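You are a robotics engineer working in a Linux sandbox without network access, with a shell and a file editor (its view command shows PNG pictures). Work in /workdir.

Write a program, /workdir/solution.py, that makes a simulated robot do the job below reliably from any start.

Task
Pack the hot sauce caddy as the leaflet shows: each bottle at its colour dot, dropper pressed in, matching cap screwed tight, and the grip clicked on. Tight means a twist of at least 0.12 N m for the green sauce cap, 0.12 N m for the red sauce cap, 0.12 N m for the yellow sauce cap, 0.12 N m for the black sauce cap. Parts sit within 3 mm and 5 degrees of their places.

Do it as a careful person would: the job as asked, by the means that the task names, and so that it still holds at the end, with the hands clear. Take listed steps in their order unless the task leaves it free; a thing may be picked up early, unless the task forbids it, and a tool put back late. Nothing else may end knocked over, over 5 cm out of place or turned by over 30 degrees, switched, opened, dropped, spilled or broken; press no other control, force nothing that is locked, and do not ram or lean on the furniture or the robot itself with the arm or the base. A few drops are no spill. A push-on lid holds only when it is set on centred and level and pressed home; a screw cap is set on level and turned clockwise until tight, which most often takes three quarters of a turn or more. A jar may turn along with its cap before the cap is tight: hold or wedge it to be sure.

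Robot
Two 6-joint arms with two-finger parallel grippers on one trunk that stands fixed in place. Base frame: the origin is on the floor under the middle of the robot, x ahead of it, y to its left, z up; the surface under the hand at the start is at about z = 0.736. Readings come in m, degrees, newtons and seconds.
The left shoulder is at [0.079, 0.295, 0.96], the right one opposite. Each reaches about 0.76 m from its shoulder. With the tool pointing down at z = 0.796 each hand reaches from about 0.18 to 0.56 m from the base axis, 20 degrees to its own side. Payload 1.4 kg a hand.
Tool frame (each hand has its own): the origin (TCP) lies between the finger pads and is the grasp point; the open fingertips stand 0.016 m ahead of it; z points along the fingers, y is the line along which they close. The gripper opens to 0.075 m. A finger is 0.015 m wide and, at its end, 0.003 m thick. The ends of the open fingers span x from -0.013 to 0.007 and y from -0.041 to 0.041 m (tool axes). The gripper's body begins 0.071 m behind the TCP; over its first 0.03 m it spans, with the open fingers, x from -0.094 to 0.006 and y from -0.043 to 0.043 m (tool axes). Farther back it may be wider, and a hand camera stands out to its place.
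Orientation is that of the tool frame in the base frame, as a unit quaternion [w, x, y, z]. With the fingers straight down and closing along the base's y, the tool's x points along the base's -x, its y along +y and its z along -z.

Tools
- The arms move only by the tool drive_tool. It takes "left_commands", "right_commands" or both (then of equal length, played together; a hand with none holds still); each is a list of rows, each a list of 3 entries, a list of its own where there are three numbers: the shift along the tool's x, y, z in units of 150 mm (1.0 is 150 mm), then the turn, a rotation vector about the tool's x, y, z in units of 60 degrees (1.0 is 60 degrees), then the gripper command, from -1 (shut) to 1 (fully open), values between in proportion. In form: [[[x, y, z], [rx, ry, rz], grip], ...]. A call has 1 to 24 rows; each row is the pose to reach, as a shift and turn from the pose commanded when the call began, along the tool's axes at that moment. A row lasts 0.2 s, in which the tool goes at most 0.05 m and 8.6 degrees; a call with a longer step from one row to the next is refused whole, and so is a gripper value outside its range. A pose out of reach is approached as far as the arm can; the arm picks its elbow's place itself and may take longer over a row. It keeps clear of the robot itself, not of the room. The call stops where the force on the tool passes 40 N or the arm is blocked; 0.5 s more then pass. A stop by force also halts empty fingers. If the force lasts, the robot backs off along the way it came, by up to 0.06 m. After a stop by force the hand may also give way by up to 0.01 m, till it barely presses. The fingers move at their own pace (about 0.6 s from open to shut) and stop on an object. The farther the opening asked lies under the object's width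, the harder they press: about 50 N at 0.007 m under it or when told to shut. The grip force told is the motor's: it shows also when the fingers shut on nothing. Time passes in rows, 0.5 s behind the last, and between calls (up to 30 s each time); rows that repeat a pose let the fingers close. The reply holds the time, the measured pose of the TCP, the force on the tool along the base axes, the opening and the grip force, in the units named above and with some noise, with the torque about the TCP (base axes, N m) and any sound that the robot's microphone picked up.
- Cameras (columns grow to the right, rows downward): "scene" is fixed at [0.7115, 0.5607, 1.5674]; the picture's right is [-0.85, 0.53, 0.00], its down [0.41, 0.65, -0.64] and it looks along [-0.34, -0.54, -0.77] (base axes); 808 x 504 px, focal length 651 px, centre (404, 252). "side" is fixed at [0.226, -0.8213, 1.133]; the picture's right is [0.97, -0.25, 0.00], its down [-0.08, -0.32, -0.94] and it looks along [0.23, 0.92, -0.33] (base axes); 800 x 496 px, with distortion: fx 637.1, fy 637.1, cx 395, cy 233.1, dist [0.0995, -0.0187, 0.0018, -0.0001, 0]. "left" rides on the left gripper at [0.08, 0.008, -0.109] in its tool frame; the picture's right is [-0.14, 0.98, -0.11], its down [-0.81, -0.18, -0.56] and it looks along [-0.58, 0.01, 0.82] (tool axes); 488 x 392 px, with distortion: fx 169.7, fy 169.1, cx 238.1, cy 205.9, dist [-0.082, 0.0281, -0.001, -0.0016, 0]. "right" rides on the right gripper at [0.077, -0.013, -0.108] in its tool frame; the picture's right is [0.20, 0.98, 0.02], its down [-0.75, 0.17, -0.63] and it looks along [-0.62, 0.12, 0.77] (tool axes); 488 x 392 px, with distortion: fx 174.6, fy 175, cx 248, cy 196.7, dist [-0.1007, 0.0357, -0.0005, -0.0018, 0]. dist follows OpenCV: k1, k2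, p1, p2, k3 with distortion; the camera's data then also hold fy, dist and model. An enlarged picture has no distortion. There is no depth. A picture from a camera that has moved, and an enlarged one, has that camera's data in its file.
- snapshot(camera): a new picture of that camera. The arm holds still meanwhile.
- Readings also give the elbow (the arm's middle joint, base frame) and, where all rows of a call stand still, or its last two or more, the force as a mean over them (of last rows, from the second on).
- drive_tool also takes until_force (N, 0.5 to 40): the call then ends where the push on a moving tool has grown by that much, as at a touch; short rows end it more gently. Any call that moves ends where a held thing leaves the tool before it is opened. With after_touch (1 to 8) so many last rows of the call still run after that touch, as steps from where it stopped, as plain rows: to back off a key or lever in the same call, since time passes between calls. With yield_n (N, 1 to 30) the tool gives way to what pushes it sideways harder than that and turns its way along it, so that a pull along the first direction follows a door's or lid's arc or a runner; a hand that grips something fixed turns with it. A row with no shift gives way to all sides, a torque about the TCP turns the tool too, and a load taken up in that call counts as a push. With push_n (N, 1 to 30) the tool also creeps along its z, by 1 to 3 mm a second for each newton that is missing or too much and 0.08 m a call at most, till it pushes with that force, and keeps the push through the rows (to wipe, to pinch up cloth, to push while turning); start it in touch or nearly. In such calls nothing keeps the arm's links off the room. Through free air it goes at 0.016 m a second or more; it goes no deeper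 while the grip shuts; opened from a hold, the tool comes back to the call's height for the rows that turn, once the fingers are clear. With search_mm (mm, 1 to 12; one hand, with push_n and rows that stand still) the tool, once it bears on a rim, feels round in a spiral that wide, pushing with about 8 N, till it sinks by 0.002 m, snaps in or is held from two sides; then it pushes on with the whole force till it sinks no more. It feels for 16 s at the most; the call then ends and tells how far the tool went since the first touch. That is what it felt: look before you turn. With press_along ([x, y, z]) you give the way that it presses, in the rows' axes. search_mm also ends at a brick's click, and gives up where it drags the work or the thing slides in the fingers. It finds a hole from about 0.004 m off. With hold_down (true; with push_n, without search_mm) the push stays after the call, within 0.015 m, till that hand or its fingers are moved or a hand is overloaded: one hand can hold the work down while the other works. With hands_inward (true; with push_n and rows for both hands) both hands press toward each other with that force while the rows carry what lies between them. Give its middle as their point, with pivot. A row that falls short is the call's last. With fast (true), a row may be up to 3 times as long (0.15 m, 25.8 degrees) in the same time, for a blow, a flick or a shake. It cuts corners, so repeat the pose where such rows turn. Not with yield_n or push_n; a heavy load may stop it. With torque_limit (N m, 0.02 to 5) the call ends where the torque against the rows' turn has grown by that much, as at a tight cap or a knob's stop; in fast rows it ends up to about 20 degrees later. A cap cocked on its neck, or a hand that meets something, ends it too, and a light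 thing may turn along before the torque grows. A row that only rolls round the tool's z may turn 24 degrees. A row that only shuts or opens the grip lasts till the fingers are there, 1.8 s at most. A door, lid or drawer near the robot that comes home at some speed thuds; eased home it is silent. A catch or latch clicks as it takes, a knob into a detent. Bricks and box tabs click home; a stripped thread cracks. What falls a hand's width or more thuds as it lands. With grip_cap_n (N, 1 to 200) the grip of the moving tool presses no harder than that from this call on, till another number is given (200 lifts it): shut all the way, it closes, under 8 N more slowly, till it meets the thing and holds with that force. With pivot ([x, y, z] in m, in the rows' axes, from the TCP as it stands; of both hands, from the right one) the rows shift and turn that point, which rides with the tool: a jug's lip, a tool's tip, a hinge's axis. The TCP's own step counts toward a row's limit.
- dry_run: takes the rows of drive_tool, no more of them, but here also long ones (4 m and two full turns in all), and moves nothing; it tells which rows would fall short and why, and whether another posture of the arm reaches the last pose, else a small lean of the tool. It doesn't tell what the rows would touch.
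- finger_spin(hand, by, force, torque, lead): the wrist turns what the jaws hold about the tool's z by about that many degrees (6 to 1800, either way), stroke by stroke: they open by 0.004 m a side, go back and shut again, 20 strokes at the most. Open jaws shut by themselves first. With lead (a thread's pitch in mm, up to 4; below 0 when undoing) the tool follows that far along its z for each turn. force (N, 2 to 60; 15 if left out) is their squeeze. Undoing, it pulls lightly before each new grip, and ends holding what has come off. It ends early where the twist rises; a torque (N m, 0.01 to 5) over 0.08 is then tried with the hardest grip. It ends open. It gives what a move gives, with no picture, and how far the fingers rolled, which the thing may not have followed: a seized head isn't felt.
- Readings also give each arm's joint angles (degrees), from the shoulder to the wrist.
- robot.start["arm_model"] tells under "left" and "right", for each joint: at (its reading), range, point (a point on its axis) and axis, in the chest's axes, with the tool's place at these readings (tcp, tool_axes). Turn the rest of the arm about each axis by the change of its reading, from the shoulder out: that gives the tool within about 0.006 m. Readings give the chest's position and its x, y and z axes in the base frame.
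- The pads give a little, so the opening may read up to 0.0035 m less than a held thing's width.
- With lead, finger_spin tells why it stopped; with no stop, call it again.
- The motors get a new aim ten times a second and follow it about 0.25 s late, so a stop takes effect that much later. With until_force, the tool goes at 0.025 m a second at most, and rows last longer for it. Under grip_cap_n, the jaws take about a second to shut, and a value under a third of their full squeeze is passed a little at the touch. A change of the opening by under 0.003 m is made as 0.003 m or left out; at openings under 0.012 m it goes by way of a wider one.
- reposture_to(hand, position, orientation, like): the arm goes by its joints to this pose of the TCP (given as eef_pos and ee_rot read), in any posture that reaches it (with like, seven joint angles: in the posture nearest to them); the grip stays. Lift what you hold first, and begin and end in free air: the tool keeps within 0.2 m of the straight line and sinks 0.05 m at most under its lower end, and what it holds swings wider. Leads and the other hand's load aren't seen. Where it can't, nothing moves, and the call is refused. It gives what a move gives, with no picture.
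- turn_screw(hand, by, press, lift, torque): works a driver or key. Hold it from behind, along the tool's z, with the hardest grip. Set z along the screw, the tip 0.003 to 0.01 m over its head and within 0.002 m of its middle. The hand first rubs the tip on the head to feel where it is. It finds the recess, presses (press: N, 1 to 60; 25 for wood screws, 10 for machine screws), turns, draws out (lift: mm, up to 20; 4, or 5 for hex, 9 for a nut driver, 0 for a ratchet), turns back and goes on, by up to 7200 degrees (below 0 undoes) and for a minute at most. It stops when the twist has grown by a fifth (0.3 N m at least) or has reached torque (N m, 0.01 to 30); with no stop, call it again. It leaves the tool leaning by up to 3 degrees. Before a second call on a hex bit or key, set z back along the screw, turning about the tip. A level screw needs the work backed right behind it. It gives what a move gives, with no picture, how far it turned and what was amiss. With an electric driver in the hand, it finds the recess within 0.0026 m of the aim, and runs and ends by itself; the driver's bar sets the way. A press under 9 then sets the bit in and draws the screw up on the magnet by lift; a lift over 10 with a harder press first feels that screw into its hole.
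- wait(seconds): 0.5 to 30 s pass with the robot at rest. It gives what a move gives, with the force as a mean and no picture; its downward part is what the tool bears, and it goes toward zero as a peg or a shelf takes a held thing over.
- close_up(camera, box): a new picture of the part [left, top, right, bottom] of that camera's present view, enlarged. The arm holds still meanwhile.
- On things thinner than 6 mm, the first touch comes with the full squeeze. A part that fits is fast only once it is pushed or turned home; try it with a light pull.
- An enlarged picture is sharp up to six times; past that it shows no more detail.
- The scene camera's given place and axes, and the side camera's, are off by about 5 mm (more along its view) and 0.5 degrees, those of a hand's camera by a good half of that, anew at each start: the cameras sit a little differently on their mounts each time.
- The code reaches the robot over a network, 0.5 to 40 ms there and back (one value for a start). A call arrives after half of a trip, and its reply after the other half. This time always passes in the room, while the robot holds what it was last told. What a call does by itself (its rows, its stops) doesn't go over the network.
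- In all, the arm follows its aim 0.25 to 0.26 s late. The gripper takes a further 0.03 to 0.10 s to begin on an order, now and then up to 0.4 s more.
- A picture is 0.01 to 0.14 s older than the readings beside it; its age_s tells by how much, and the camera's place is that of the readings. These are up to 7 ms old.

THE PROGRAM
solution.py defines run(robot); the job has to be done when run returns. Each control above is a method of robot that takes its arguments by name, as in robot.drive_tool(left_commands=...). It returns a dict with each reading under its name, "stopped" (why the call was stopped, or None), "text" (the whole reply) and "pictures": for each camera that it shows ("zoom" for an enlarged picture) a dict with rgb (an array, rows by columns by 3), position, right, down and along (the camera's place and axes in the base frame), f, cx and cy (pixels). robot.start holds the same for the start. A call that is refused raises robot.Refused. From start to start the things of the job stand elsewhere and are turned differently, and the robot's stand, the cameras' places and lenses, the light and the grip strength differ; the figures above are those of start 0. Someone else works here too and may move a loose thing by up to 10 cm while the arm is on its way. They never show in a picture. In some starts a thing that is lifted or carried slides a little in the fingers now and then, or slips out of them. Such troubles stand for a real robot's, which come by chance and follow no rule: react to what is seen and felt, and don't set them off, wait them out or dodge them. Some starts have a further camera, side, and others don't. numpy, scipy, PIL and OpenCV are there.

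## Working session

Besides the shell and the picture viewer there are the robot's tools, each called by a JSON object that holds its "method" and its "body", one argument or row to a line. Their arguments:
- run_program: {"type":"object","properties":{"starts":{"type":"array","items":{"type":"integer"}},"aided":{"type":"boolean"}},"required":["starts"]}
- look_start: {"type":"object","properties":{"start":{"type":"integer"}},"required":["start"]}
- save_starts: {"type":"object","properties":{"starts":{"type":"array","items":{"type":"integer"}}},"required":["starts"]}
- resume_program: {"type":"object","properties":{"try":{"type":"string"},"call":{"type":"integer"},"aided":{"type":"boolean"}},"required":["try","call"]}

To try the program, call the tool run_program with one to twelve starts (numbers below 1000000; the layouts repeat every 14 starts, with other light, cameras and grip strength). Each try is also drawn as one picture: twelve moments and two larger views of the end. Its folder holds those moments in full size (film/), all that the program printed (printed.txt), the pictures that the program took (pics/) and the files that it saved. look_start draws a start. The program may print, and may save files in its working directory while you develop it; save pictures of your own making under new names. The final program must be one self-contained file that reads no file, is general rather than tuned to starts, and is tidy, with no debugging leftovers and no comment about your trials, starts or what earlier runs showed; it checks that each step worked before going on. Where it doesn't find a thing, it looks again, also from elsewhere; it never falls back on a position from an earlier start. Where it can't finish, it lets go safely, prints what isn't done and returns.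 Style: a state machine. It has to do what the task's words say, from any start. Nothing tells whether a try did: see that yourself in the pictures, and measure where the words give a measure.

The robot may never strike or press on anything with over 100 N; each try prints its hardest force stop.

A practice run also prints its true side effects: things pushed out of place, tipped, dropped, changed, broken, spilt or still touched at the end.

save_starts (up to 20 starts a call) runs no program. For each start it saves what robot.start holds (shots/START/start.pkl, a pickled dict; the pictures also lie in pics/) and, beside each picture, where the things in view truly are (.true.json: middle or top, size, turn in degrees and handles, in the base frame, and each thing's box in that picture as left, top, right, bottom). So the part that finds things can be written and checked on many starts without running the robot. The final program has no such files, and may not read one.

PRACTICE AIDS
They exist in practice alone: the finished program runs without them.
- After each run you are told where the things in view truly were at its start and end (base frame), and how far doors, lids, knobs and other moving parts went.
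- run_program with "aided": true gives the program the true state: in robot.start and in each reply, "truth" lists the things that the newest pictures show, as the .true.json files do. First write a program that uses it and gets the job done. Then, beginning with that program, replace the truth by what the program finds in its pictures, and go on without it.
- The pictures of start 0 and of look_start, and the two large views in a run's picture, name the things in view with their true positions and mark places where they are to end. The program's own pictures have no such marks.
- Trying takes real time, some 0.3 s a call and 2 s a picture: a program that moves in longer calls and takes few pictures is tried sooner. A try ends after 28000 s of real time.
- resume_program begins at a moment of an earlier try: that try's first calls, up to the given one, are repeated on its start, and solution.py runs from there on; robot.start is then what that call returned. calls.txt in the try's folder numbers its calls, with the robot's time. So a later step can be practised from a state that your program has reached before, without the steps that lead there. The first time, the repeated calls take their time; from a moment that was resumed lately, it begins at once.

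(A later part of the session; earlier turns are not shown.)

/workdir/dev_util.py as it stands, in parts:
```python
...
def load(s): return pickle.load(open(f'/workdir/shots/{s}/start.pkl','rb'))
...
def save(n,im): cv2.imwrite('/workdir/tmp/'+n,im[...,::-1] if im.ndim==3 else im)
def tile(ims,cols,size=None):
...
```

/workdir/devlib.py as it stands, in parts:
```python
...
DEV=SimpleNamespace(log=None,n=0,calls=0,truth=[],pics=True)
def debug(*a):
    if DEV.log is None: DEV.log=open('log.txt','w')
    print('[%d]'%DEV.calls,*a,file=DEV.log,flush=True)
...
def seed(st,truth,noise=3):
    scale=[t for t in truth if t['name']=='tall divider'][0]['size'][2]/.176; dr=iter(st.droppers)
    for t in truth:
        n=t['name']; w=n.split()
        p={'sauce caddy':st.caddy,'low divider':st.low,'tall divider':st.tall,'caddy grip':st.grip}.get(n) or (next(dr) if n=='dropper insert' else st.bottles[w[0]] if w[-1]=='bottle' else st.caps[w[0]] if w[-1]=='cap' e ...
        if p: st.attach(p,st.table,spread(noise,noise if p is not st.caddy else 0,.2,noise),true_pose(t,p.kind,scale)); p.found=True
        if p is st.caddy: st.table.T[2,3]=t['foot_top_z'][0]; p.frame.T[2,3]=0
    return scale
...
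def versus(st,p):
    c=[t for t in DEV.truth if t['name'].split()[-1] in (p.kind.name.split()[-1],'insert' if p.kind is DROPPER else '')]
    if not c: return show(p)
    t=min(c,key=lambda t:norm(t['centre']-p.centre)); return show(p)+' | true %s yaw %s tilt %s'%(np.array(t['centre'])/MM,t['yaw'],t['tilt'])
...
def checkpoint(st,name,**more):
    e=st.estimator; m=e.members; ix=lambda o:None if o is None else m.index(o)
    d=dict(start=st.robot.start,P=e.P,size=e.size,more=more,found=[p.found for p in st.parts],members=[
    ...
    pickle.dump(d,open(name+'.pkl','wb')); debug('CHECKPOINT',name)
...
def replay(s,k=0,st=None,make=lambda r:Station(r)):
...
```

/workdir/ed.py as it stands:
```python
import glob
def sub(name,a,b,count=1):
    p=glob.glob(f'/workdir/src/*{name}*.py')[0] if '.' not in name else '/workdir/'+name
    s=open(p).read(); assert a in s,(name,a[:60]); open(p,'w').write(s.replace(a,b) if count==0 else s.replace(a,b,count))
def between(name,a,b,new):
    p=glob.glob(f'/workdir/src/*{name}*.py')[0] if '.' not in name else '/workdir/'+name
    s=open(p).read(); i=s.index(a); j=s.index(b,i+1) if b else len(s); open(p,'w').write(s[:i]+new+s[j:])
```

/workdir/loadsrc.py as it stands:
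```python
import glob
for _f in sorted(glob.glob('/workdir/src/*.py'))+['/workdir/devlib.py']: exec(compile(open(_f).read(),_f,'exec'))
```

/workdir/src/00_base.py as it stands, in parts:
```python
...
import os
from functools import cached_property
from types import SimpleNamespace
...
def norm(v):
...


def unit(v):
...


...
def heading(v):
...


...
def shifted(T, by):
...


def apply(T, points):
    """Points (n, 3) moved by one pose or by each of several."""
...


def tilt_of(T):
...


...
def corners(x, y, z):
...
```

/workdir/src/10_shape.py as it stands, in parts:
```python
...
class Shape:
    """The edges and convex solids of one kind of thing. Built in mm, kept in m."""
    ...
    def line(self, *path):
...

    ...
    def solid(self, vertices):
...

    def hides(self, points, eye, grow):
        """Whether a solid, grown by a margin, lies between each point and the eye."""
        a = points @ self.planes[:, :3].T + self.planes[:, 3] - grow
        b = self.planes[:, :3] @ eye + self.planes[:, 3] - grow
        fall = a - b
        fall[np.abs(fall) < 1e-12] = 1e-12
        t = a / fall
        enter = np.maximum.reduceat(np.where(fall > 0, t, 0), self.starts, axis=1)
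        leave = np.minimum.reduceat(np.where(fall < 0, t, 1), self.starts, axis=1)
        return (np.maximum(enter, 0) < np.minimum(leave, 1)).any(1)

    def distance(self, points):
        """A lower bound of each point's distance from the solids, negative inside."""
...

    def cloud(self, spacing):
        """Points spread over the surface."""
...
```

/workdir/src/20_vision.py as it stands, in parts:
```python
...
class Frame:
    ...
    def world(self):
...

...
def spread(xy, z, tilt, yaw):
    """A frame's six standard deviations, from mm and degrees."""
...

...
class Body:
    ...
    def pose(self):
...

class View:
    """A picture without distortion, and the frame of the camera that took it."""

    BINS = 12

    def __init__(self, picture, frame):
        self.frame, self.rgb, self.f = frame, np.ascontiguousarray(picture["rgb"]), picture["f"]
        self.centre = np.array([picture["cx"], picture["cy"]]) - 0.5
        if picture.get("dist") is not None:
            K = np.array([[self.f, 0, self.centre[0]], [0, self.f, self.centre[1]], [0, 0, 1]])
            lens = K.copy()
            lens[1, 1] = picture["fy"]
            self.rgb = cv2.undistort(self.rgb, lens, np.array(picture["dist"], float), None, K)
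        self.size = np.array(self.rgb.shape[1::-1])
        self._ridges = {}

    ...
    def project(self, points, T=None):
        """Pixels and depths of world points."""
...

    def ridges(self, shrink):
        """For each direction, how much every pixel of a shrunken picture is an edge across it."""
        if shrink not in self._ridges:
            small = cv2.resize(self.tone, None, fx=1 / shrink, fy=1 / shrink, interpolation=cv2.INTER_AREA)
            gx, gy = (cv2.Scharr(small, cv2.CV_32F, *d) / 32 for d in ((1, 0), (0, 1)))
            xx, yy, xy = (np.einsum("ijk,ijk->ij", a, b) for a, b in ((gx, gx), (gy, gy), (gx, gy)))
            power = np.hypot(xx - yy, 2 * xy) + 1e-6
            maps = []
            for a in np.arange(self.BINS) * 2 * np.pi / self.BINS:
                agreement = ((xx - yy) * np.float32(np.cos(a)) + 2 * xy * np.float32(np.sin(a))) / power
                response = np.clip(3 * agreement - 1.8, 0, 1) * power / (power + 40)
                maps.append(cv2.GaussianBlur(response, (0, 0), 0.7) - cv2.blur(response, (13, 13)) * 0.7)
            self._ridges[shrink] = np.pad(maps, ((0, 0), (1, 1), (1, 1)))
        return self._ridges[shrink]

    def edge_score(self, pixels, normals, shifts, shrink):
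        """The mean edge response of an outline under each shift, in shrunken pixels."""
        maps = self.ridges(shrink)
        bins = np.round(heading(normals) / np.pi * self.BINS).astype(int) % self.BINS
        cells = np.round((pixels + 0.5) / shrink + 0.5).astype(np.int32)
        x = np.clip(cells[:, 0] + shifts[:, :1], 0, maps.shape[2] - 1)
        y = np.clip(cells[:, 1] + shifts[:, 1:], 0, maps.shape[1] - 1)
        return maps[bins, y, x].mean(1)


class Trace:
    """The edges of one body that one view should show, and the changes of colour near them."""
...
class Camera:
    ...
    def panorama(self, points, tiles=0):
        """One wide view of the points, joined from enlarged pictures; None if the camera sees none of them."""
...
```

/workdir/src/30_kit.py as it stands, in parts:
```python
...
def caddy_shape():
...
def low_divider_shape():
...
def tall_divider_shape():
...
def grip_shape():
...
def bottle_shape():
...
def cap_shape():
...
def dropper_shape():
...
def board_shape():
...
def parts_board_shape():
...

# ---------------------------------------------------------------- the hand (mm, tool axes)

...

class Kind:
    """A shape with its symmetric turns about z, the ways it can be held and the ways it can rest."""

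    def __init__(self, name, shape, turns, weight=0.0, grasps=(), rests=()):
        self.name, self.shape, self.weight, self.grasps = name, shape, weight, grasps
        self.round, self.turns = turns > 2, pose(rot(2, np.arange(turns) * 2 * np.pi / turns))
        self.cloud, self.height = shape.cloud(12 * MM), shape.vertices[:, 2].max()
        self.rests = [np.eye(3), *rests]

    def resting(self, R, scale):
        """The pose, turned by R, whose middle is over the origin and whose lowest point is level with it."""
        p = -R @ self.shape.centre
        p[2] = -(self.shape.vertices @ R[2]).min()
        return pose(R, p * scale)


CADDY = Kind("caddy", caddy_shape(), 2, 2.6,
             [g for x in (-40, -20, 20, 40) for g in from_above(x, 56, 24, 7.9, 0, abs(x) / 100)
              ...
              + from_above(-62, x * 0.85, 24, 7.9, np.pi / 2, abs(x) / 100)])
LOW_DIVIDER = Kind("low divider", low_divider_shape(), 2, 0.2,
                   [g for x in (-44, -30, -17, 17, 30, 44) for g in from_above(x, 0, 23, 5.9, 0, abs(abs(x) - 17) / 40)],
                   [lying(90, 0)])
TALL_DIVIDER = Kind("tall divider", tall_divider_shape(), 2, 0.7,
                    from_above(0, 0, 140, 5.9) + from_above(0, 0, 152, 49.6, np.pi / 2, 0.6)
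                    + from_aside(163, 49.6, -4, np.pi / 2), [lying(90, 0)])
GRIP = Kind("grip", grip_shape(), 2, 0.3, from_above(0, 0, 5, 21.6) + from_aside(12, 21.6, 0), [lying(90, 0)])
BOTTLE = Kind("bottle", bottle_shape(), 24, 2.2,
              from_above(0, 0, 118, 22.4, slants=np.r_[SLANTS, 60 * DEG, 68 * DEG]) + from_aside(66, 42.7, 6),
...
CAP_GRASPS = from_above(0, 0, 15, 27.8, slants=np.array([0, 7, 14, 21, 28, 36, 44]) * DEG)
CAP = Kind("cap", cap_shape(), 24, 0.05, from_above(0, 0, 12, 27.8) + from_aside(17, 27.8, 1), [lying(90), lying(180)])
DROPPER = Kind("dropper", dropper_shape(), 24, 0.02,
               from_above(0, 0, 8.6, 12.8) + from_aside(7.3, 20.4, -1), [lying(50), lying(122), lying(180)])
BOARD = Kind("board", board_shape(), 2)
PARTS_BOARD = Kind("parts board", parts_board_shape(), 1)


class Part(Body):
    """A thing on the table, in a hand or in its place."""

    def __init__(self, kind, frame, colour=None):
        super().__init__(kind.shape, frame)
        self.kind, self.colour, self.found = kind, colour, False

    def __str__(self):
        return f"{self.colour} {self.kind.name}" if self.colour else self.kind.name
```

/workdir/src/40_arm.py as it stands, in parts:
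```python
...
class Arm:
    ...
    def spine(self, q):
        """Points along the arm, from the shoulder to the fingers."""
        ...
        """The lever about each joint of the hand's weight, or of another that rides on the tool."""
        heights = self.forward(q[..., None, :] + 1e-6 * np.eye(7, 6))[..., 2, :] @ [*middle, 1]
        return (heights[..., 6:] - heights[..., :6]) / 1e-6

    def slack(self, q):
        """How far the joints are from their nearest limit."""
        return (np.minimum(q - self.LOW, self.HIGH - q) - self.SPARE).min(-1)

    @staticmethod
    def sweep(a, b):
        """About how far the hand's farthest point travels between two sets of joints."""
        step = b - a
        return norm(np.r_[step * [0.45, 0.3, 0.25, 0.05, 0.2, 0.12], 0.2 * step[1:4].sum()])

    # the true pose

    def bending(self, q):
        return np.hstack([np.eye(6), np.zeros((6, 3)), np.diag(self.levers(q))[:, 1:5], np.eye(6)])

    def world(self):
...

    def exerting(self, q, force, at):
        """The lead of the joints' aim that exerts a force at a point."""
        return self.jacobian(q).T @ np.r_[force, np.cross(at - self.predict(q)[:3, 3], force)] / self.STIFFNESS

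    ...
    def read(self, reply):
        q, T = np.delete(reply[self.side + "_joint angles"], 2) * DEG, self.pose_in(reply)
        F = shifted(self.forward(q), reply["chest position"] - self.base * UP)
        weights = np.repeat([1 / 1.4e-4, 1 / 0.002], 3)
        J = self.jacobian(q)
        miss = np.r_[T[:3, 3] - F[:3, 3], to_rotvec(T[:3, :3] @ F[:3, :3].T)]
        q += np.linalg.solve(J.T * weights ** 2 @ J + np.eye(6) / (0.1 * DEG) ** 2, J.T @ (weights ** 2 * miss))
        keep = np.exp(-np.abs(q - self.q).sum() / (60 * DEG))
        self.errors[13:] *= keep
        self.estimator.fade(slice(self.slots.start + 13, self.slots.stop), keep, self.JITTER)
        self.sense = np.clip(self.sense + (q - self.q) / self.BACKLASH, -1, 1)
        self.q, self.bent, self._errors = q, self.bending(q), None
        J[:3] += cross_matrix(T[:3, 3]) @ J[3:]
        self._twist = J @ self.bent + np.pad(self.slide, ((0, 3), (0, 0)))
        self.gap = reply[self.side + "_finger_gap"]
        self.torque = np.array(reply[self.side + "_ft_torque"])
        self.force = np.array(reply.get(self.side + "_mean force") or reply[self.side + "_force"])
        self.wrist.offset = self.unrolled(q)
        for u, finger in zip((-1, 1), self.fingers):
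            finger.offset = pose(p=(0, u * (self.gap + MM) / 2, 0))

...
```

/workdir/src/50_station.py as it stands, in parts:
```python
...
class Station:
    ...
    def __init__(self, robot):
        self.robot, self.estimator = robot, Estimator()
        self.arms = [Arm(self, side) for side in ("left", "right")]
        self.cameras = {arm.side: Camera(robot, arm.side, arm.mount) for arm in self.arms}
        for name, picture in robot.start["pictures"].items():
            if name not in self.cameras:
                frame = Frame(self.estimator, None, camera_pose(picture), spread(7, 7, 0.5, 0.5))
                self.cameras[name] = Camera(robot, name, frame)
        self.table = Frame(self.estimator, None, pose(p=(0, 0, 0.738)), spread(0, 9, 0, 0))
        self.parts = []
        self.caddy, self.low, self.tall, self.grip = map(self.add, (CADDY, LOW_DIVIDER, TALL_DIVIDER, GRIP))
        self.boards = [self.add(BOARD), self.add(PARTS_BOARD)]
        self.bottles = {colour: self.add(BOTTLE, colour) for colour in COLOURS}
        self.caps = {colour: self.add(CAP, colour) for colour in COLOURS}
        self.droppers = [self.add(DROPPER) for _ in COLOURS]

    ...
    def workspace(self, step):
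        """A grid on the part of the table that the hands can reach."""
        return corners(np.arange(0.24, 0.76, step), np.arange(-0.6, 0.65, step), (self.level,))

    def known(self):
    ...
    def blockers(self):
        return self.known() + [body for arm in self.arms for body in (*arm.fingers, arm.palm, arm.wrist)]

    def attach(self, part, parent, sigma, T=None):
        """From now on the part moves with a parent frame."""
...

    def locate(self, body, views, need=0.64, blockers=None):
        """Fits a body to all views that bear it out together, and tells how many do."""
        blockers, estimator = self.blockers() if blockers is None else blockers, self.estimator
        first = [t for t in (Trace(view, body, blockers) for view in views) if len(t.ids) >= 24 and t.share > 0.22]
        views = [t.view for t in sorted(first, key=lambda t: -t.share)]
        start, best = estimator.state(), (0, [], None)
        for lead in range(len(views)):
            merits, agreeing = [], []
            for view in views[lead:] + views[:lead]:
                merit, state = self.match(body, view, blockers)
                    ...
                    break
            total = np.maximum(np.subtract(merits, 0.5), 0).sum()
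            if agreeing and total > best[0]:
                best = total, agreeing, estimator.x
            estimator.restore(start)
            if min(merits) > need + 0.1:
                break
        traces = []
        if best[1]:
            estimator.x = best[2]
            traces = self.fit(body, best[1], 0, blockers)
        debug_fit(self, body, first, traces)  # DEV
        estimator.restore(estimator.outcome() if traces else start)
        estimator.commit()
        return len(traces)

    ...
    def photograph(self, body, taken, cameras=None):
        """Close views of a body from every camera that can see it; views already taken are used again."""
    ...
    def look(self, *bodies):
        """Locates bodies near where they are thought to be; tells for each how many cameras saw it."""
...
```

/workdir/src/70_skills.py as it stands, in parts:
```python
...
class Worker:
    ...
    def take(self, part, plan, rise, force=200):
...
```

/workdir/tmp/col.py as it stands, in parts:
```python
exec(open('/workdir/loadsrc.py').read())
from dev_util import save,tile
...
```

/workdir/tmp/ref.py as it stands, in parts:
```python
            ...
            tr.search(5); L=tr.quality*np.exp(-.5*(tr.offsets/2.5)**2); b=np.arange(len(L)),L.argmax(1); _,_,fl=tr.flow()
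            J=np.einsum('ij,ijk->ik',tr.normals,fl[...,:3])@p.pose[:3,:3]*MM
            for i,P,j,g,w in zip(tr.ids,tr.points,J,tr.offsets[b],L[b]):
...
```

```bash
cd /workdir && cat > tmp/e.py <<'EOF'
from ed import *
sub('base','from functools import cached_property','from functools import cache, cached_property')
sub('shape','    def hides','''    @cache
    def sketch(self, azimuth, elevation, count=48):
        """A few points and tangents on the edges that show from a direction, given in tens of degrees."""
        eye = self.centre + 0.6 * (rot(2, azimuth * 10 * DEG) @ rot(1, -elevation * 10 * DEG))[:, 0]
        points, tangents = self.edges(eye)
        length = np.cumsum(~self.hides(points, eye, -0.12 * MM) * norm(np.cross(tangents, unit(eye - points))))
        chosen = np.searchsorted(length, (np.arange(count) + 0.5) / count * length[-1])
        return np.array([points[chosen], tangents[chosen]])

    def hides''')
sub('vision','''class View:''','''# For each tint, the mean and the spread of log(red/green), log(green/blue) and log(brightness).
TINTS = {"green": ((-0.28, 0.8, 4.65), (0.2, 0.32, 0.5)), "red": ((1.08, 0.25, 4.6), (0.3, 0.45, 0.55)),
         "yellow": ((0.28, 1.3, 5.15), (0.16, 0.45, 0.4)), "black": ((0.2, 0.17, 4.1), (0.22, 0.24, 0.4)),
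         "white": ((0.04, 0.07, 5.35), (0.1, 0.11, 0.42)), "dark wood": ((0.38, 0.36, 4.5), (0.15, 0.22, 0.38)),
         "pale wood": ((0.2, 0.38, 5.1), (0.14, 0.2, 0.45))}


def likeness(rgb, tint):
    """How much colours look like a tint, from 0 to 1."""
    mean, sigma = np.float32(TINTS[tint])
    ratios = np.log(np.float32(rgb) + 15) @ np.float32([[1, 0, 0.5], [-1, 1, 0.5], [0, -1, 0]])
    return np.exp(-0.5 * np.sum(((ratios - mean) / sigma) ** 2, -1))


class View:''')
between('vision','    def ridges','    def edge_score','''    def shrunken(self, picture, shrink):
        return cv2.resize(picture, None, fx=1 / shrink, fy=1 / shrink, interpolation=cv2.INTER_AREA)

    def ridges(self, shrink):
        """For each direction, how much every pixel of a shrunken picture is an edge across it, in percent."""
        if shrink not in self._maps:
            gx, gy = (cv2.Scharr(self.shrunken(self.tone, shrink), cv2.CV_32F, *d) / 32 for d in ((1, 0), (0, 1)))
            xx, yy, xy = (np.einsum("ijk,ijk->ij", a, b) for a, b in ((gx, gx), (gy, gy), (gx, gy)))
            power = np.hypot(xx - yy, 2 * xy) + 1e-6
            maps = []
            for a in np.arange(self.BINS) * 2 * np.pi / self.BINS:
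                agreement = ((xx - yy) * np.float32(np.cos(a)) + 2 * xy * np.float32(np.sin(a))) / power
                response = np.clip(300 * agreement - 180, 0, 100) * power / (power + 40)
                maps.append(np.int8(cv2.GaussianBlur(response, (0, 0), 0.7) - cv2.blur(response, (13, 13)) * 0.7))
            self._maps[shrink] = np.pad(maps, ((0, 0), (1, 1), (1, 1)))
        return self._maps[shrink]

    def tinted(self, shrink, tint):
        """How much every pixel of a shrunken picture has a tint, in percent."""
        if (shrink, tint) not in self._maps:
            self._maps[shrink, tint] = np.pad(np.int8(100 * likeness(self.shrunken(self.rgb, shrink), tint)), 1)[None]
        return self._maps[shrink, tint]

    def sample(self, maps, shrink, points, layers, shifts):
        """The mean of shrunken maps over each set of world points, under each shift of the points."""
        T, (height, width) = self.frame.world(), maps.shape[1:]
        lens = np.diag([self.f / shrink, self.f / shrink, 1])
        lens[2, :2] = (self.centre + 0.5) / shrink + 1
        points, shifts = (np.float32(np.moveaxis(p @ T[:3, :3] @ lens, -1, 0)).copy() for p in (points - T[:3, 3], shifts))
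        means = np.zeros((points.shape[1], shifts.shape[1]), np.float32)
        starts = np.broadcast_to(np.int32(layers * height * width), points.shape[1:])
        count = 40000 // (points.shape[2] * shifts.shape[1]) + 1
        for first in range(0, len(means), count):
            some = slice(first, first + count)
            x, y, depth = points[:, some, :, None] + shifts[:, None, None]
            depth = np.maximum(depth, 1e-3)
            cells = np.int32((x / depth).clip(0, width - 1)) + width * np.int32((y / depth).clip(0, height - 1))
            means[some] = maps.take(cells + starts[some, :, None]).sum(1, np.int16)
        return means / (100 * points.shape[2])

''')
sub('vision','self._ridges = {}','self._maps = {}')
sub('vision','return maps[bins, y, x].mean(1)','return maps[bins, y, x].mean(1) / 100')
between('kit','class Kind','    def resting','''class Kind:
    """A shape with its symmetric turns about z, and the ways it can be held and can rest.

    It is searched for in steps of its grain; its core is some points inside it that show its tint.
    """

    def __init__(self, name, shape, turns, grain, tint, core, weight=0.0, grasps=(), rests=()):
        self.name, self.shape, self.weight, self.grasps = name, shape, weight, grasps
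        self.grain, self.tint, self.core = grain * MM, tint, corners(*core) * MM
        self.round, self.turns = turns > 2, pose(rot(2, np.arange(turns) * 2 * np.pi / turns))
        self.cloud, self.height = shape.cloud(12 * MM), shape.vertices[:, 2].max()
        self.rests = [np.eye(3), *rests]

''')
sub('kit','caddy_shape(), 2, 2.6,','caddy_shape(), 2, 8, "dark wood", ((-45, 0, 45), (-40, 0, 40), (25,)), 2.6,')
sub('kit','low_divider_shape(), 2, 0.2,','low_divider_shape(), 2, 4.5, "pale wood", ((-40, -20, 20, 40), (0,), (33,)), 0.2,')
sub('kit','tall_divider_shape(), 2, 0.7,','tall_divider_shape(), 2, 5.5, "pale wood", ((-15, 15), (0,), (60, 150)), 0.7,')
sub('kit','grip_shape(), 2, 0.3, ','grip_shape(), 2, 5, "dark wood", ((-33, -11, 11, 33), (-5, 5), (14,)), 0.3,\n            ')
sub('kit','bottle_shape(), 24, 2.2,','bottle_shape(), 24, 5.5, None, ((-7, 7), (-7, 7), (78, 98)), 2.2,')
sub('kit','cap_shape(), 24, 0.05, ','cap_shape(), 24, 3.5, None, ((-7, 7), (-7, 7), (8, 23)), 0.05,\n           ')
sub('kit','dropper_shape(), 24, 0.02,','dropper_shape(), 24, 2.5, "white", ((-4, 4), (-4, 4), (8, 14)), 0.02,')
sub('kit','board_shape(), 2)','board_shape(), 2, 10, "pale wood", ((-110, 0, 110), (-85, 85), (9,)))')
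sub('kit','parts_board_shape(), 1)','parts_board_shape(), 1, 10, "pale wood", ((-120, 0, 120), (-90, 90), (9,)))')
sub('station','def locate(self, body, views, need=0.64, blockers=None):\n        """Fits a body to all views that bear it out together, and tells how many do."""','def locate(self, body, views, least=1, need=0.64, blockers=None):\n        """Fits a body to all views that bear it out together, if there are enough, and tells how many do."""')
sub('station','        if best[1]:\n','        if len(best[1]) >= least:\n')
EOF
python3 tmp/e.py; cat > src/55_search.py <<'EOF'


# ---------------------------------------------------------------- searching

class Search:
    """Looks for things all over the table, in one wide view from each camera. The arms hold still meanwhile."""

    def __init__(self, station):
        self.station = station
        points = np.vstack([station.workspace(0.04) + height * UP for height in (0, 0.16)])
        self.views = [view for view in (camera.panorama(points) for camera in station.cameras.values()) if view]

    def score(self, part, poses, shifts, grain, views, outline=True):
        """How much the views look like the part at each sized pose under each shift."""
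        total, middles = 0, apply(poses, [part.shape.centre])[:, 0]
        for view in views:
            eye = view.frame.world()[:3, 3]
            shrink = max(1, round(0.45 * grain * view.f / np.median(norm(middles - eye))))
            tint = view.sample(view.tinted(shrink, part.colour or part.kind.tint), shrink,
                               apply(poses, part.kind.core), 0, shifts)
            if not outline:
                total = total + tint
                continue
            toward = unit(np.einsum("ij,ijk->ik", eye - middles, poses[:, :3, :3]))
            directions = np.round(np.array([heading(toward), np.arcsin(toward[:, 2])]).T / (10 * DEG)).astype(int)
            points, tangents = np.swapaxes([part.shape.sketch(*d) for d in directions.tolist()], 0, 1)
            points, ahead = apply(poses, points), apply(poses, points + MM * tangents)
            across = heading(view.project(ahead)[0] - view.project(points)[0]) / np.pi + 0.5
            edges = view.sample(view.ridges(shrink), shrink, points, np.round(across * view.BINS) % view.BINS, shifts)
            total = total + np.sqrt(tint + 0.03) * (edges + 0.03)
        return total

    def variants(self, kind, rests, grain):
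        """The sized poses in which a kind can rest over the origin, at every yaw that looks different."""
        scale, poses = self.station.scale, []
        for R in rests:
            T = kind.resting(R, scale) * [scale, scale, scale, 1]
            span = 2 * np.pi / (len(kind.turns) if abs(R[2, 2]) > 0.99 else 1)
            reach = norm(apply(T, kind.shape.vertices)[:, :2]).max()
            poses += list(pose(rot(2, np.linspace(0, span, int(0.7 * span * reach / grain) + 1, False))) @ T)
        return np.array(poses)

    def best(self, part, poses, shifts, grain, views, count):
        """The best scores among shifted poses, with the poses; none of them close to a better one."""
        scores, found = self.score(part, poses, shifts, grain, views), []
        poses, scores = shifted(poses, shifts[scores.argmax(1)]), scores.max(1)
        middles = apply(poses, [part.shape.centre])[:, 0]
        while len(found) < count and scores.max() > 0:
            k = scores.argmax()
            found.append((scores[k], poses[k]))
            scores[norm(middles - middles[k]) < 3 * grain + 0.005] = 0
        return found

    def refine(self, part, T, views):
        """The best score and pose near a sized pose."""
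        kind, middle = part.kind, apply(T, [part.shape.centre])[0]
        if kind.shape.radius < 0.03:
            poses = shifted(self.variants(kind, kind.rests, kind.grain), [*middle[:2], self.station.level])
            steps = np.arange(-2, 3) * 2 * MM
            return self.best(part, poses, corners(steps, steps, np.arange(0, 14, 2.5) * MM), kind.grain, views, 1)
        steps = np.arange(-2, 3) * kind.grain / 3
        turns = np.add.outer(steps / part.radius, (0, np.pi)).ravel()
        poses = pose(rot(2, turns), middle) @ shifted(T, -middle)
        return self.best(part, poses, corners(steps, steps, steps[1:4]), kind.grain * 0.6, views, 1)

    def candidates(self, part, rests, views):
        """Likely scores and sized poses of a part that rests on the table or on a board, the best first."""
        kind, station = part.kind, self.station
        tiles, steps = station.workspace(8 * kind.grain), (np.arange(8) - 3.5) * kind.grain
        heights = (0,) if part in station.boards else (0, BOARD_TOP * MM * station.scale)
        variants = self.variants(kind, rests, kind.grain)
        speck = pose(np.eye(3) * 0.01, tiles + apply(variants[0], kind.core).mean(0) * UP)
        tints = self.score(part, speck, corners(steps, steps, heights), kind.grain, views, False).max(1)
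        tiles = tiles[tints >= 0.3 * tints.max()]
        poses = shifted(variants, tiles[:, None]).reshape(-1, 4, 4)
        DEV.tiles = len(tiles), len(variants)  # DEV
        rough = self.best(part, poses, corners(steps, steps, heights), kind.grain, views, 12)
        return sorted((found for _, T in rough for found in self.refine(part, T, views)), key=lambda found: -found[0])
EOF
cd tmp; cat > det.py <<'EOF'
exec(open('/workdir/loadsrc.py').read())
DEV.pics=False
for s in map(int,sys.argv[1:]):
    st=replay(s); seed(st,DEV.truth); st.look(st.caddy,st.tall,st.bottles['red']); S=Search(st); o=[]; t0=time.time()
    for p in st.parts[:-3]:
        t=time.time(); rests=p.kind.rests[:1] if tilt_of(p.pose)<.5 or p.kind is not BOTTLE else p.kind.rests[1:]
        c=S.candidates(p,rests,S.views); true=[q.centre for q in st.parts if q.kind is p.kind and q.colour==p.colour]
        good=[min(norm(apply(T,[p.shape.centre])-true))<.008 for _,T in c]; near=[min(norm(apply(T,[p.shape.centre])-true))<.016 for _,T in c]
        o.append('%s %s/%s%s'%(str(p)[:2]+p.kind.name[0] if p.colour else str(p)[:3],','.join('%d'%(100*x[0]) for x,g in zip(c,good) if g),','.join(['%d'%(100*x[0]) for x,g in zip(c,near) if not g][:1+(p in st.boards)]),' %.0fs'%(time.time()-t) if time.time()-t>.9 else ''))
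    print(s,'%.0fs'%(time.time()-t0),'|'.join(o))
EOF
(python3 det.py 0 1 2 3 4 5 6 >o1 2>&1 & python3 det.py 7 8 9 10 11 12 >o2 2>&1; wait; cat o1 o2)
```

```text
0 8s cad 113/56 1s|low 93/58 3s|tal 119/60|gri 179/82|boa /101,90|par /89,61|grb 113/32|reb 152/60|yeb 147/55|blb 122/34|grc 163/70|rec 187/77|yec 179/76|blc 177/69|dro 141,141,136,91/54
1 8s cad 138/46|low 130/66 2s|tal 164/54|gri 186/98|boa /127,93|par /100,64|grb 163/46|reb 131/43|yeb 153/38|blb 156/62|grc 213/55|rec 198/95|yec 225/118|blc 195/51|dro 168,148,140,80/56
2 8s cad 106/60|low 106/67 3s|tal 149/92|gri 172/97|boa /110,97|par /88,66|grb 117/37|reb 120/41|yeb 87/41|blb 100/43|grc 197/56|rec 199/52|yec 201/60|blc 187/67|dro 159,151,135/61
3 7s cad 135/52|low 115/81 2s|tal 119/84|gri 149/92|boa /81,74|par /73,53|grb 132/56|reb 136/34|yeb 136/32|blb 170/39|grc 125/52|rec 125/47|yec 196/45|blc 126/65|dro 126,122,121,77/87
4 9s cad 122/55 1s|low 122/82 3s|tal 102/61 1s|gri 168/78|boa /108,96|par /99,72|grb 132/63|reb 145/50|yeb 147/47|blb 171/73|grc 230/83|rec 186/58|yec 173/80|blc 208/94|dro 139,128,127,99,59/67
5 8s cad 109/46|low 94/71 2s|tal 100/66 1s|gri 172/86 1s|boa /108,90|par /101,60|grb 83/24|reb 119/34|yeb 131/36|blb 143/30|grc 124/45|rec 207/72|yec 209,86/65|blc 191,86/51|dro 136,127,112,72/72
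6 8s cad 112/56|low 113/78 2s|tal 120/72|gri 157/73|boa /131,83|par /109,68|grb 86/35|reb 186/52|yeb 143/53|blb 150/44|grc 170/63|rec 157/68|yec 165,87/81|blc 173/70|dro 143,142,133,88,63/84
7 8s cad 124/51|low 123/65 2s|tal /68|gri 181/68|boa /99,79|par /85,51|grb 119/32|reb 159/61|yeb 88/52|blb 163/51|grc 213/64|rec 142/51|yec 162/58|blc 141/76|dro 139,129,127,123/98
8 8s cad 107/44|low 135/70 3s|tal 154/91|gri 173/82|boa /92,86|par /95,67|grb 134/47|reb 73/49|yeb 92/32|blb 116/71|grc 166/57|rec 208/100|yec 182/69|blc 196/116|dro 139,137,109,98,95/71
9 8s cad 126/47|low 129/83 3s|tal 114/67 1s|gri 139/66|boa /89,88|par /73,62|grb 159/53|reb 124/30|yeb 156/29|blb 143/58|grc 190/64|rec 178/63|yec 186/64|blc 205/59|dro 147,134,131,77/84
10 8s cad 133/59 1s|low 109/75 2s|tal /61 1s|gri 167/75|boa /117,87|par /96,59|grb 138/40|reb 167/32|yeb 183/59|blb 167/62|grc 157/59|rec 153/59|yec 158/55|blc 181/60|dro 148,148,82,76/107
11 8s cad 116/66 1s|low 119/69 3s|tal 144/72|gri 167/93 1s|boa /130,95|par /114,64|grb 106/38|reb 118/56|yeb 66/31|blb 104/48|grc 209/95|rec 142/56|yec 185/79|blc 207/89|dro 151,143,112,99/50
12 7s cad 118/51|low 147/84 2s|tal 116/65|gri 155/69|boa /109,105|par /92,60|grb 86/36|reb 162/51|yeb 139/33|blb 137/74|grc 165/69|rec 158/47|yec 185/64|blc 218/69|dro 149,149,132,124,81/75
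```

```bash
cd /workdir/tmp; cat > t.py <<'EOF'
exec(open('/workdir/loadsrc.py').read())
from dev_util import save,tile
DEV.pics=False; ims=[]
for s in (7,4,12):
    st=replay(s); seed(st,DEV.truth); st.look(*st.known()); V=[st.cameras[n].panorama(0) for n in('scene','side')]
    pickle.dump([(v.frame.world(),v.f,v.centre,st.level,st.scale) for v in V],open('leaf%d.pkl'%s,'wb'))
    ims+=[cv2.resize(v.rgb,None,fx=.5,fy=.5,interpolation=cv2.INTER_AREA)[:480,:780] for v in V]
ims=[np.pad(i,((0,480-i.shape[0]),(0,780-i.shape[1]),(0,0))) for i in ims]
save('a.png',tile(ims,2))
EOF
python3 t.py
```

```text
(no output)
```

View /workdir/tmp/a.png

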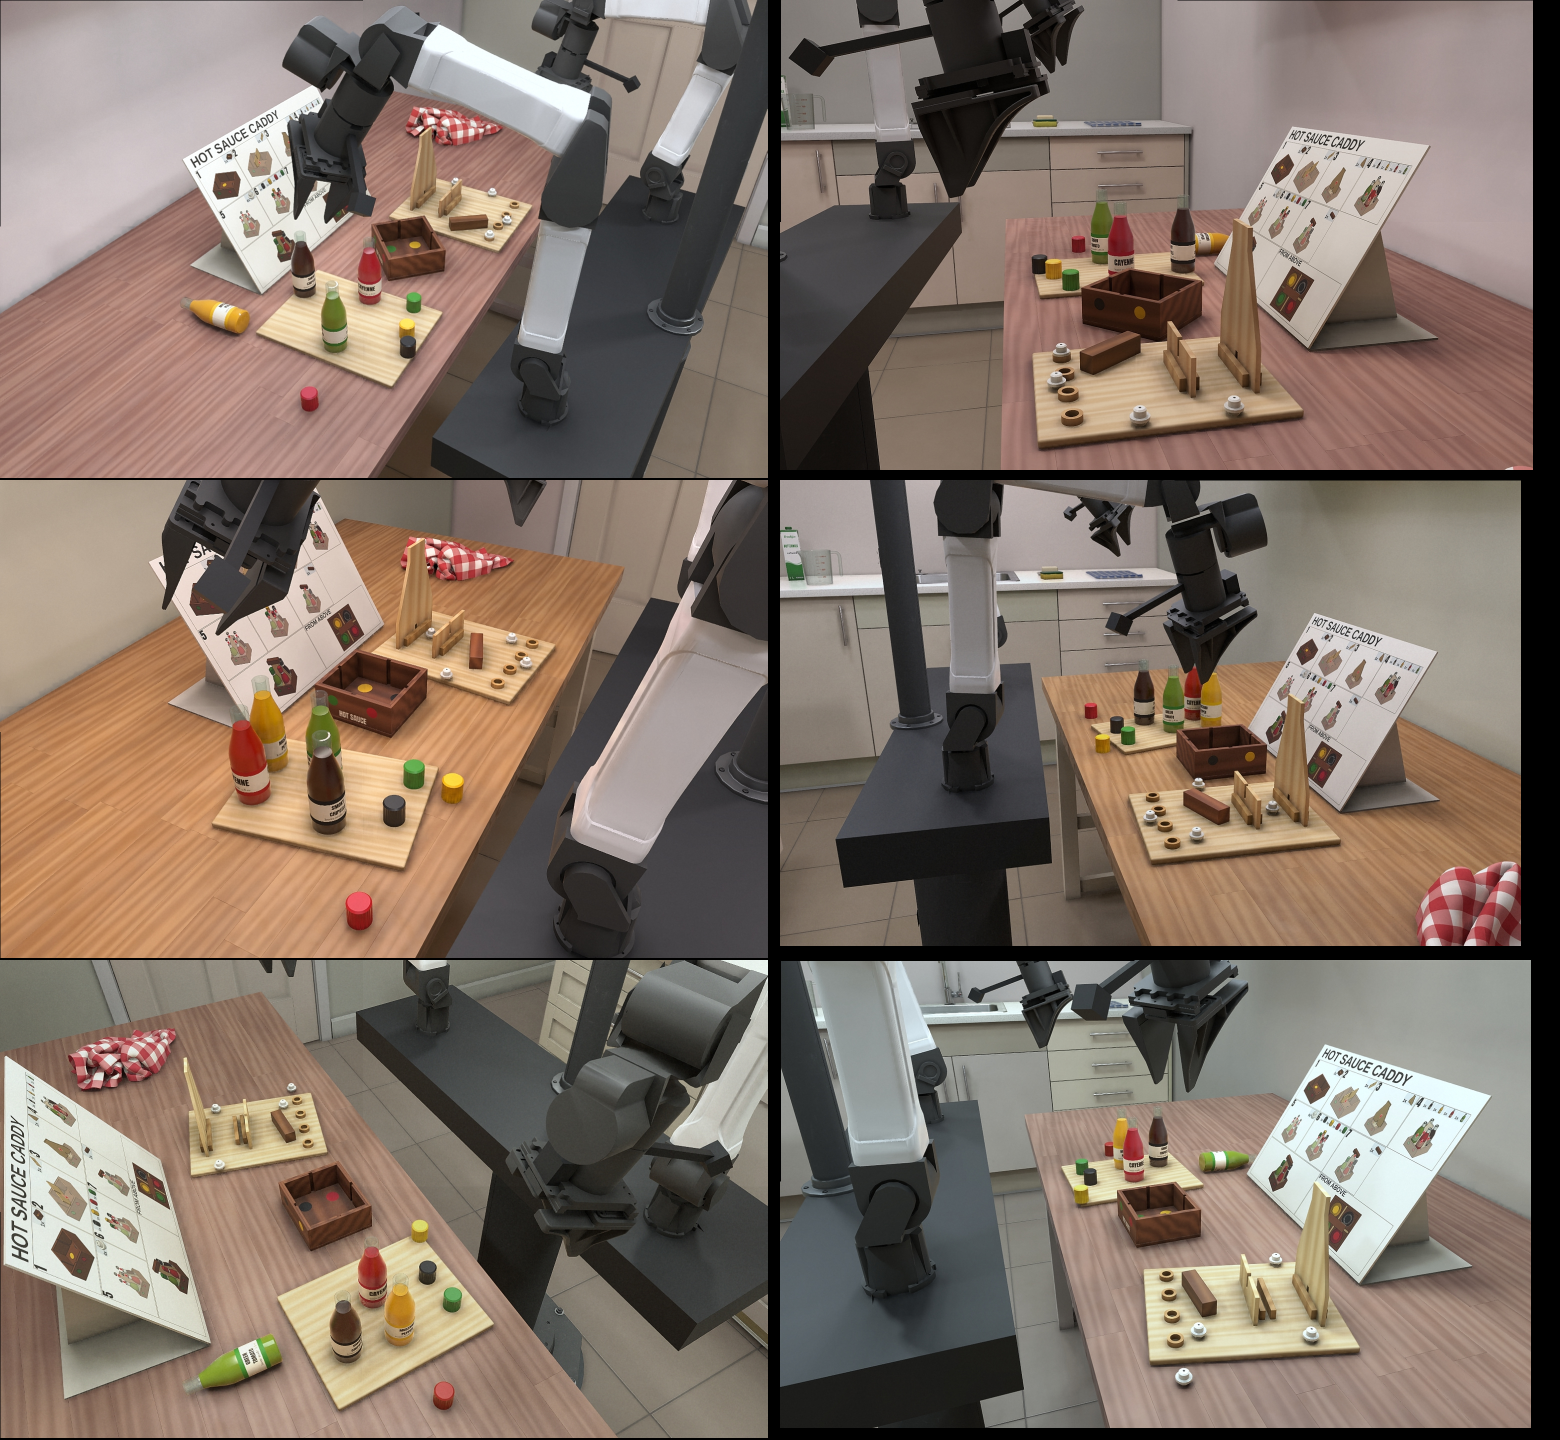

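```bash
cd /workdir/tmp; cat > t.py <<'EOF'
exec(open('/workdir/loadsrc.py').read())
from scipy.optimize import least_squares
D={12:(960,{0:dict(BL=(209,1343),TL=(4,1264),TR=(5,1056),BR=(167,1149)),1:dict(BR=(1361,1283),TR=(1491,1095),TL=(1324,1045),BL=(1247,1179))}),
7:(0,{0:dict(BL=(262,292),TL=(183,159)),1:dict(BR=(1309,349),TR=(1430,145),TL=(1289,127))}),
4:(480,{0:dict(BR=(384,625),TL=(149,562)),1:dict(BR=(1339,811),TR=(1438,651),TL=(1312,614))})}
for s,(oy,O) in D.items():
    V=pickle.load(open('leaf%d.pkl'%s,'rb'))
    def res(p):
        r=[]
        for i,o in O.items():
            T,f,c,lev,sc=V[i]
            for k,px in o.items():
                P=(p[0],p[1],lev)+rot(2,p[2])@rot(1,p[3])@[0,p[4]/2*(1 if k[1]=='L' else -1),p[5]*(k[0]=='T')]
                l=apply(inv(T),[P])[0]; r+=list(f*l[:2]/l[2]+c-2*(np.array(px)-(780*i,oy)))
        return r
    f=least_squares(res,[.7,0,0,.5,.4,.3]); print(s,'%.3f'%V[0][4],f.x/[MM,MM,DEG,DEG,MM,MM],np.std(f.fun))
EOF
python3 t.py
```

```text
12 0.924 [ 649.1 -123.2   -5.8   30.0  422.5  304.5] 7.102642910915818
7 1.012 [674.1  45.7   4.7  29.3 412.2 303.4] 2.3102218768784883
4 1.072 [626.6 -79.3   3.2  30.5 415.9 306.8] 1.8568960299797803
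```

```bash
cd /workdir && cat > tmp/e.py <<'EOF'
from ed import *
sub('kit','''# ---------------------------------------------------------------- the hand''','''def leaflet_shape():
    sheet = [(0, -208, 0), (0, 208, 0), (152, 208, 264), (152, -208, 264)]
    return Shape(12, scaled=False).line(*sheet, sheet[0]).solid(np.vstack([sheet, np.add(sheet, (8, 0, 0))]))


# ---------------------------------------------------------------- the hand''')
sub('kit','''

class Part(Body)''','''LEAFLET = Kind("leaflet", leaflet_shape(), 1, 16, "white", ((0,), (-200, -100, 0, 100, 200), (0,)))
LEAFLET.core = np.vstack([LEAFLET.core + share * np.array([0.152, 0, 0.264]) for share in (0.05, 0.35, 0.85)])


class Part(Body)''')
sub('kit','self.cloud, self.height = shape.cloud(12 * MM)','self.cloud, self.height = shape.cloud(max(12 * MM, shape.radius / 9))')
sub('station','''        self.boards = [self.add(BOARD), self.add(PARTS_BOARD)]
''','''        self.boards, self.leaflet = [self.add(PARTS_BOARD), self.add(BOARD)], self.add(LEAFLET)
''')
sub('station','(*arm.fingers, arm.palm, arm.wrist)]','(*arm.fingers, arm.palm, arm.wrist, arm)]')
sub('station','np.arange(0.24, 0.76, step), np.arange(-0.6, 0.65, step)','np.arange(0.23, 0.75 + step / 2, step), np.arange(-0.58, 0.65 + step / 2, step)')
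sub('arm','    def exerting','''    def hides(self, points, eye, grow):
        """Whether the upper arm or the forearm lies between each point and the eye."""
        links = self._links - eye
        along = unit(points - eye) @ links.T
        aside = np.sum(links ** 2, 1) - along ** 2
        return ((aside < (0.042 + grow) ** 2) & (along > 0) & (along < norm(points - eye)[:, None])).any(1)

    def exerting''')
sub('arm','self.q, self.bent, self._errors = q, self.bending(q), None','self.q, self.bent, self._errors, self._links = q, self.bending(q), None, self.spine(q)[:8]')
sub('search','''    def variants(self, kind, rests, grain):
        """The sized poses in which a kind can rest over the origin, at every yaw that looks different."""
        scale, poses = self.station.scale, []''','''    @staticmethod
    def variants(part, rests):
        """The sized poses in which a part can rest over the origin, at every yaw that looks different."""
        kind, scale, poses = part.kind, part.scale, []''')
sub('search','reach / grain)','reach / kind.grain)')
sub('search','self.variants(kind, kind.rests, kind.grain)','self.variants(part, kind.rests)')
sub('search','self.variants(kind, rests, kind.grain)','self.variants(part, rests)')
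sub('search','(0,) if part in station.boards else (0, BOARD_TOP * MM * station.scale)','(0, BOARD_TOP * MM * station.scale) if kind.grasps and kind is not CADDY else (0,)')
sub('search','0.3 * tints.max()','0.15 * tints.max()')
sub('search','''        DEV.tiles = len(tiles), len(variants)  # DEV
''','')
between('search','    def refine','    def candidates','''    def refine(self, part, T, views):
        """The best score and pose near a sized pose. The bottle board comes in any size."""
        kind, middle, steps = part.kind, apply(T, [part.shape.centre])[0], np.arange(-2, 3)
        if kind.shape.radius < 0.03:
            poses = shifted(self.variants(part, kind.rests), [*middle[:2], self.station.level])
            return self.best(part, poses, corners(2 * steps, 2 * steps, np.arange(6) * 2.5) * MM, kind.grain, views)[0]
        for grain in kind.grain * np.array((2, 1.2, 0.7, 0.4) if kind is BOARD else (0.6,)):
            moves = steps * grain / 2
            turns = pose(rot(2, np.add.outer(moves / part.radius, (0, np.pi)[:3 - len(kind.turns[:2]) + kind.round]).ravel()))
            sizes = 1 + corners(moves, moves, (0,)) / 0.12 if kind is BOARD else np.ones((1, 3))
            poses = shifted(turns[:, None] @ shifted(T, -middle) @ pose(sizes[:, None] * np.eye(3)), middle)
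            shifts = corners(moves, moves, moves[1:4] if kind.grasps else (0,))
            score, T = self.best(part, poses.reshape(-1, 4, 4), shifts, grain, views)[0]
        return score, T

''')
sub('search','grain, views, count):','grain, views, count=1):')
sub('search','scores.max() > 0:','scores.max() > -np.inf:')
sub('search','+ 0.005] = 0','+ 0.005] = -np.inf')
between('search','        rough = self.best',None,'''        rough = self.best(part, poses, corners(steps, steps, heights), kind.grain, views, 30)
        rough = [T for _, T in rough if self.vacant(part, T)][:8 if kind.grasps else 3]
        return [self.refine(part, T, views) for T in rough]

    def vacant(self, part, T):
        """Whether a part at a sized pose would stay out of the things that are known."""
        points = apply(T, np.vstack([part.kind.core, [part.shape.centre]]))
        return all(other.shape.distance(apply(inv(other.sized), points)).min() > -MM for other in self.station.known())

    def confirm(self, part, T):
        """Whether close views bear out a part at a sized pose; if so, it is located there."""
        station, sizes = self.station, norm(T[:3, :3].T)
        if part.kind is CADDY or not part.kind.grasps:
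            T[2, 3], sigma = station.level, spread(3, 0, 0, 2) if station.known() else spread(20, 0, 0, 5)
        else:
            sigma = spread(3, 3, 0.15 / part.radius, 0.2 / part.radius)
        station.attach(part, station.table, sigma, T / [*sizes, 1])
        if part.kind in (BOARD, LEAFLET):
            part.offset = np.diag([*sizes / part.scale, 1])
            return True
        views = station.photograph(part, [])
        clear = sum(Trace(view, part, station.blockers()).share > 0.55 for view in views)
        return station.locate(part, views, 2 if clear > 1 else 1) > 0

    def find(self, part):
        """Finds a part wherever it stands or lies. Until something is known, the cameras don't agree closely."""
        groups = [self.views] if self.station.known() else [[view] for view in self.views]
        for rests in filter(None, (part.kind.rests[:1], part.kind.rests[1:])):
            found = [candidate for views in groups for candidate in self.candidates(part, rests, views)]
            for score, T in sorted(found, key=lambda candidate: -candidate[0])[:4]:
                debug("candidate", part, "%.2f" % score, T[:3, 3] / MM, "%.0f" % (tilt_of(T / part.scale) / DEG))  # DEV
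                if self.confirm(part, T):
                    part.found = True
                    return
''')
EOF
python3 tmp/e.py; cd tmp; cat > det.py <<'EOF'
exec(open('/workdir/loadsrc.py').read())
drop=sys.argv[1].split(',')
for s in map(int,sys.argv[2:]):
    os.system('rm -rf /workdir/tmp/d%d; mkdir /workdir/tmp/d%d'%(s,s)); os.chdir('/workdir/tmp/d%d'%s); DEV.log=None; DEV.n=DEV.calls=0
    st=replay(s); [st.cameras.pop(n,0) for n in drop]; S=Search(st); o=[]; t0=time.time()
    for p in [st.caddy,*st.bottles.values(),st.boards[0],st.tall,st.low,st.grip,*st.caps.values(),st.boards[1],st.leaflet,*st.droppers]:
        S.find(p); debug(versus(st,p))
        if not p.found: o.append('MISSING %s'%p); continue
        if not p.kind.grasps: o.append('%s %s y%.0f'%(str(p)[:2],np.int32(p.pose[:2,3]/MM),heading(p.pose[:3,0])/DEG)+(' %s'%np.int32(np.diag(p.offset)[:2]*(268,218)) if p.kind is BOARD else '')); continue
        c=[t for t in DEV.truth if all(w in t['name'] for w in str(p).split())]; t=min(c,key=lambda t:norm(t['centre']-p.centre)); e=(p.centre-t['centre'])/MM; dt=tilt_of(p.pose)/DEG-t['tilt']
        if p is st.caddy: e0=e
        if norm(e-e0)>3 or abs(dt)>3: o.append('%s %s t%.0f'%(p,e-e0,dt))
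    print(s,'%.0fs'%(time.time()-t0),DEV.calls,e0,'|'.join(o)); del st.robot.close_up; checkpoint(st,'found')
EOF
(python3 det.py - 0 1 2 3 4 5 6 >o1 2>&1 & python3 det.py - 7 8 9 10 11 12 >o2 2>&1; wait; cat o1 o2)
```

```text
Traceback (most recent call last):
  File "/workdir/tmp/det.py", line 7, in <module>
    S.find(p); debug(versus(st,p))
    ~~~~~~^^^
  File "/workdir/src/55_search.py", line 111, in find
    if self.confirm(part, T):
       ~~~~~~~~~~~~^^^^^^^^^
  File "/workdir/src/55_search.py", line 100, in confirm
    views = station.photograph(part, [])
  File "/workdir/src/50_station.py", line 130, in photograph
    eye, pad = camera.frame.world()[:3, 3], 3 * self.doubt(body, camera) + 6 * MM
                                                ~~~~~~~~~~^^^^^^^^^^^^^^
  File "/workdir/src/50_station.py", line 122, in doubt
    return np.sqrt(np.linalg.eigvalsh(M @ self.estimator.P @ M.T)[-1])
                                      ~~^~~~~~~~~~~~~~~~~~
ValueError: matmul: Input operand 1 has a mismatch in its core dimension 0, with gufunc signature (n?,k),(k,m?)->(n?,m?) (size 177 is different from 183)
Traceback (most recent call last):
  File "/workdir/tmp/det.py", line 7, in <module>
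    S.find(p); debug(versus(st,p))
    ~~~~~~^^^
  File "/workdir/src/55_search.py", line 111, in find
    if self.confirm(part, T):
       ~~~~~~~~~~~~^^^^^^^^^
  File "/workdir/src/55_search.py", line 100, in confirm
    views = station.photograph(part, [])
  File "/workdir/src/50_station.py", line 130, in photograph
    eye, pad = camera.frame.world()[:3, 3], 3 * self.doubt(body, camera) + 6 * MM
                                                ~~~~~~~~~~^^^^^^^^^^^^^^
  File "/workdir/src/50_station.py", line 122, in doubt
    return np.sqrt(np.linalg.eigvalsh(M @ self.estimator.P @ M.T)[-1])
                                      ~~^~~~~~~~~~~~~~~~~~
ValueError: matmul: Input operand 1 has a mismatch in its core dimension 0, with gufunc signature (n?,k),(k,m?)->(n?,m?) (size 177 is different from 183)
```

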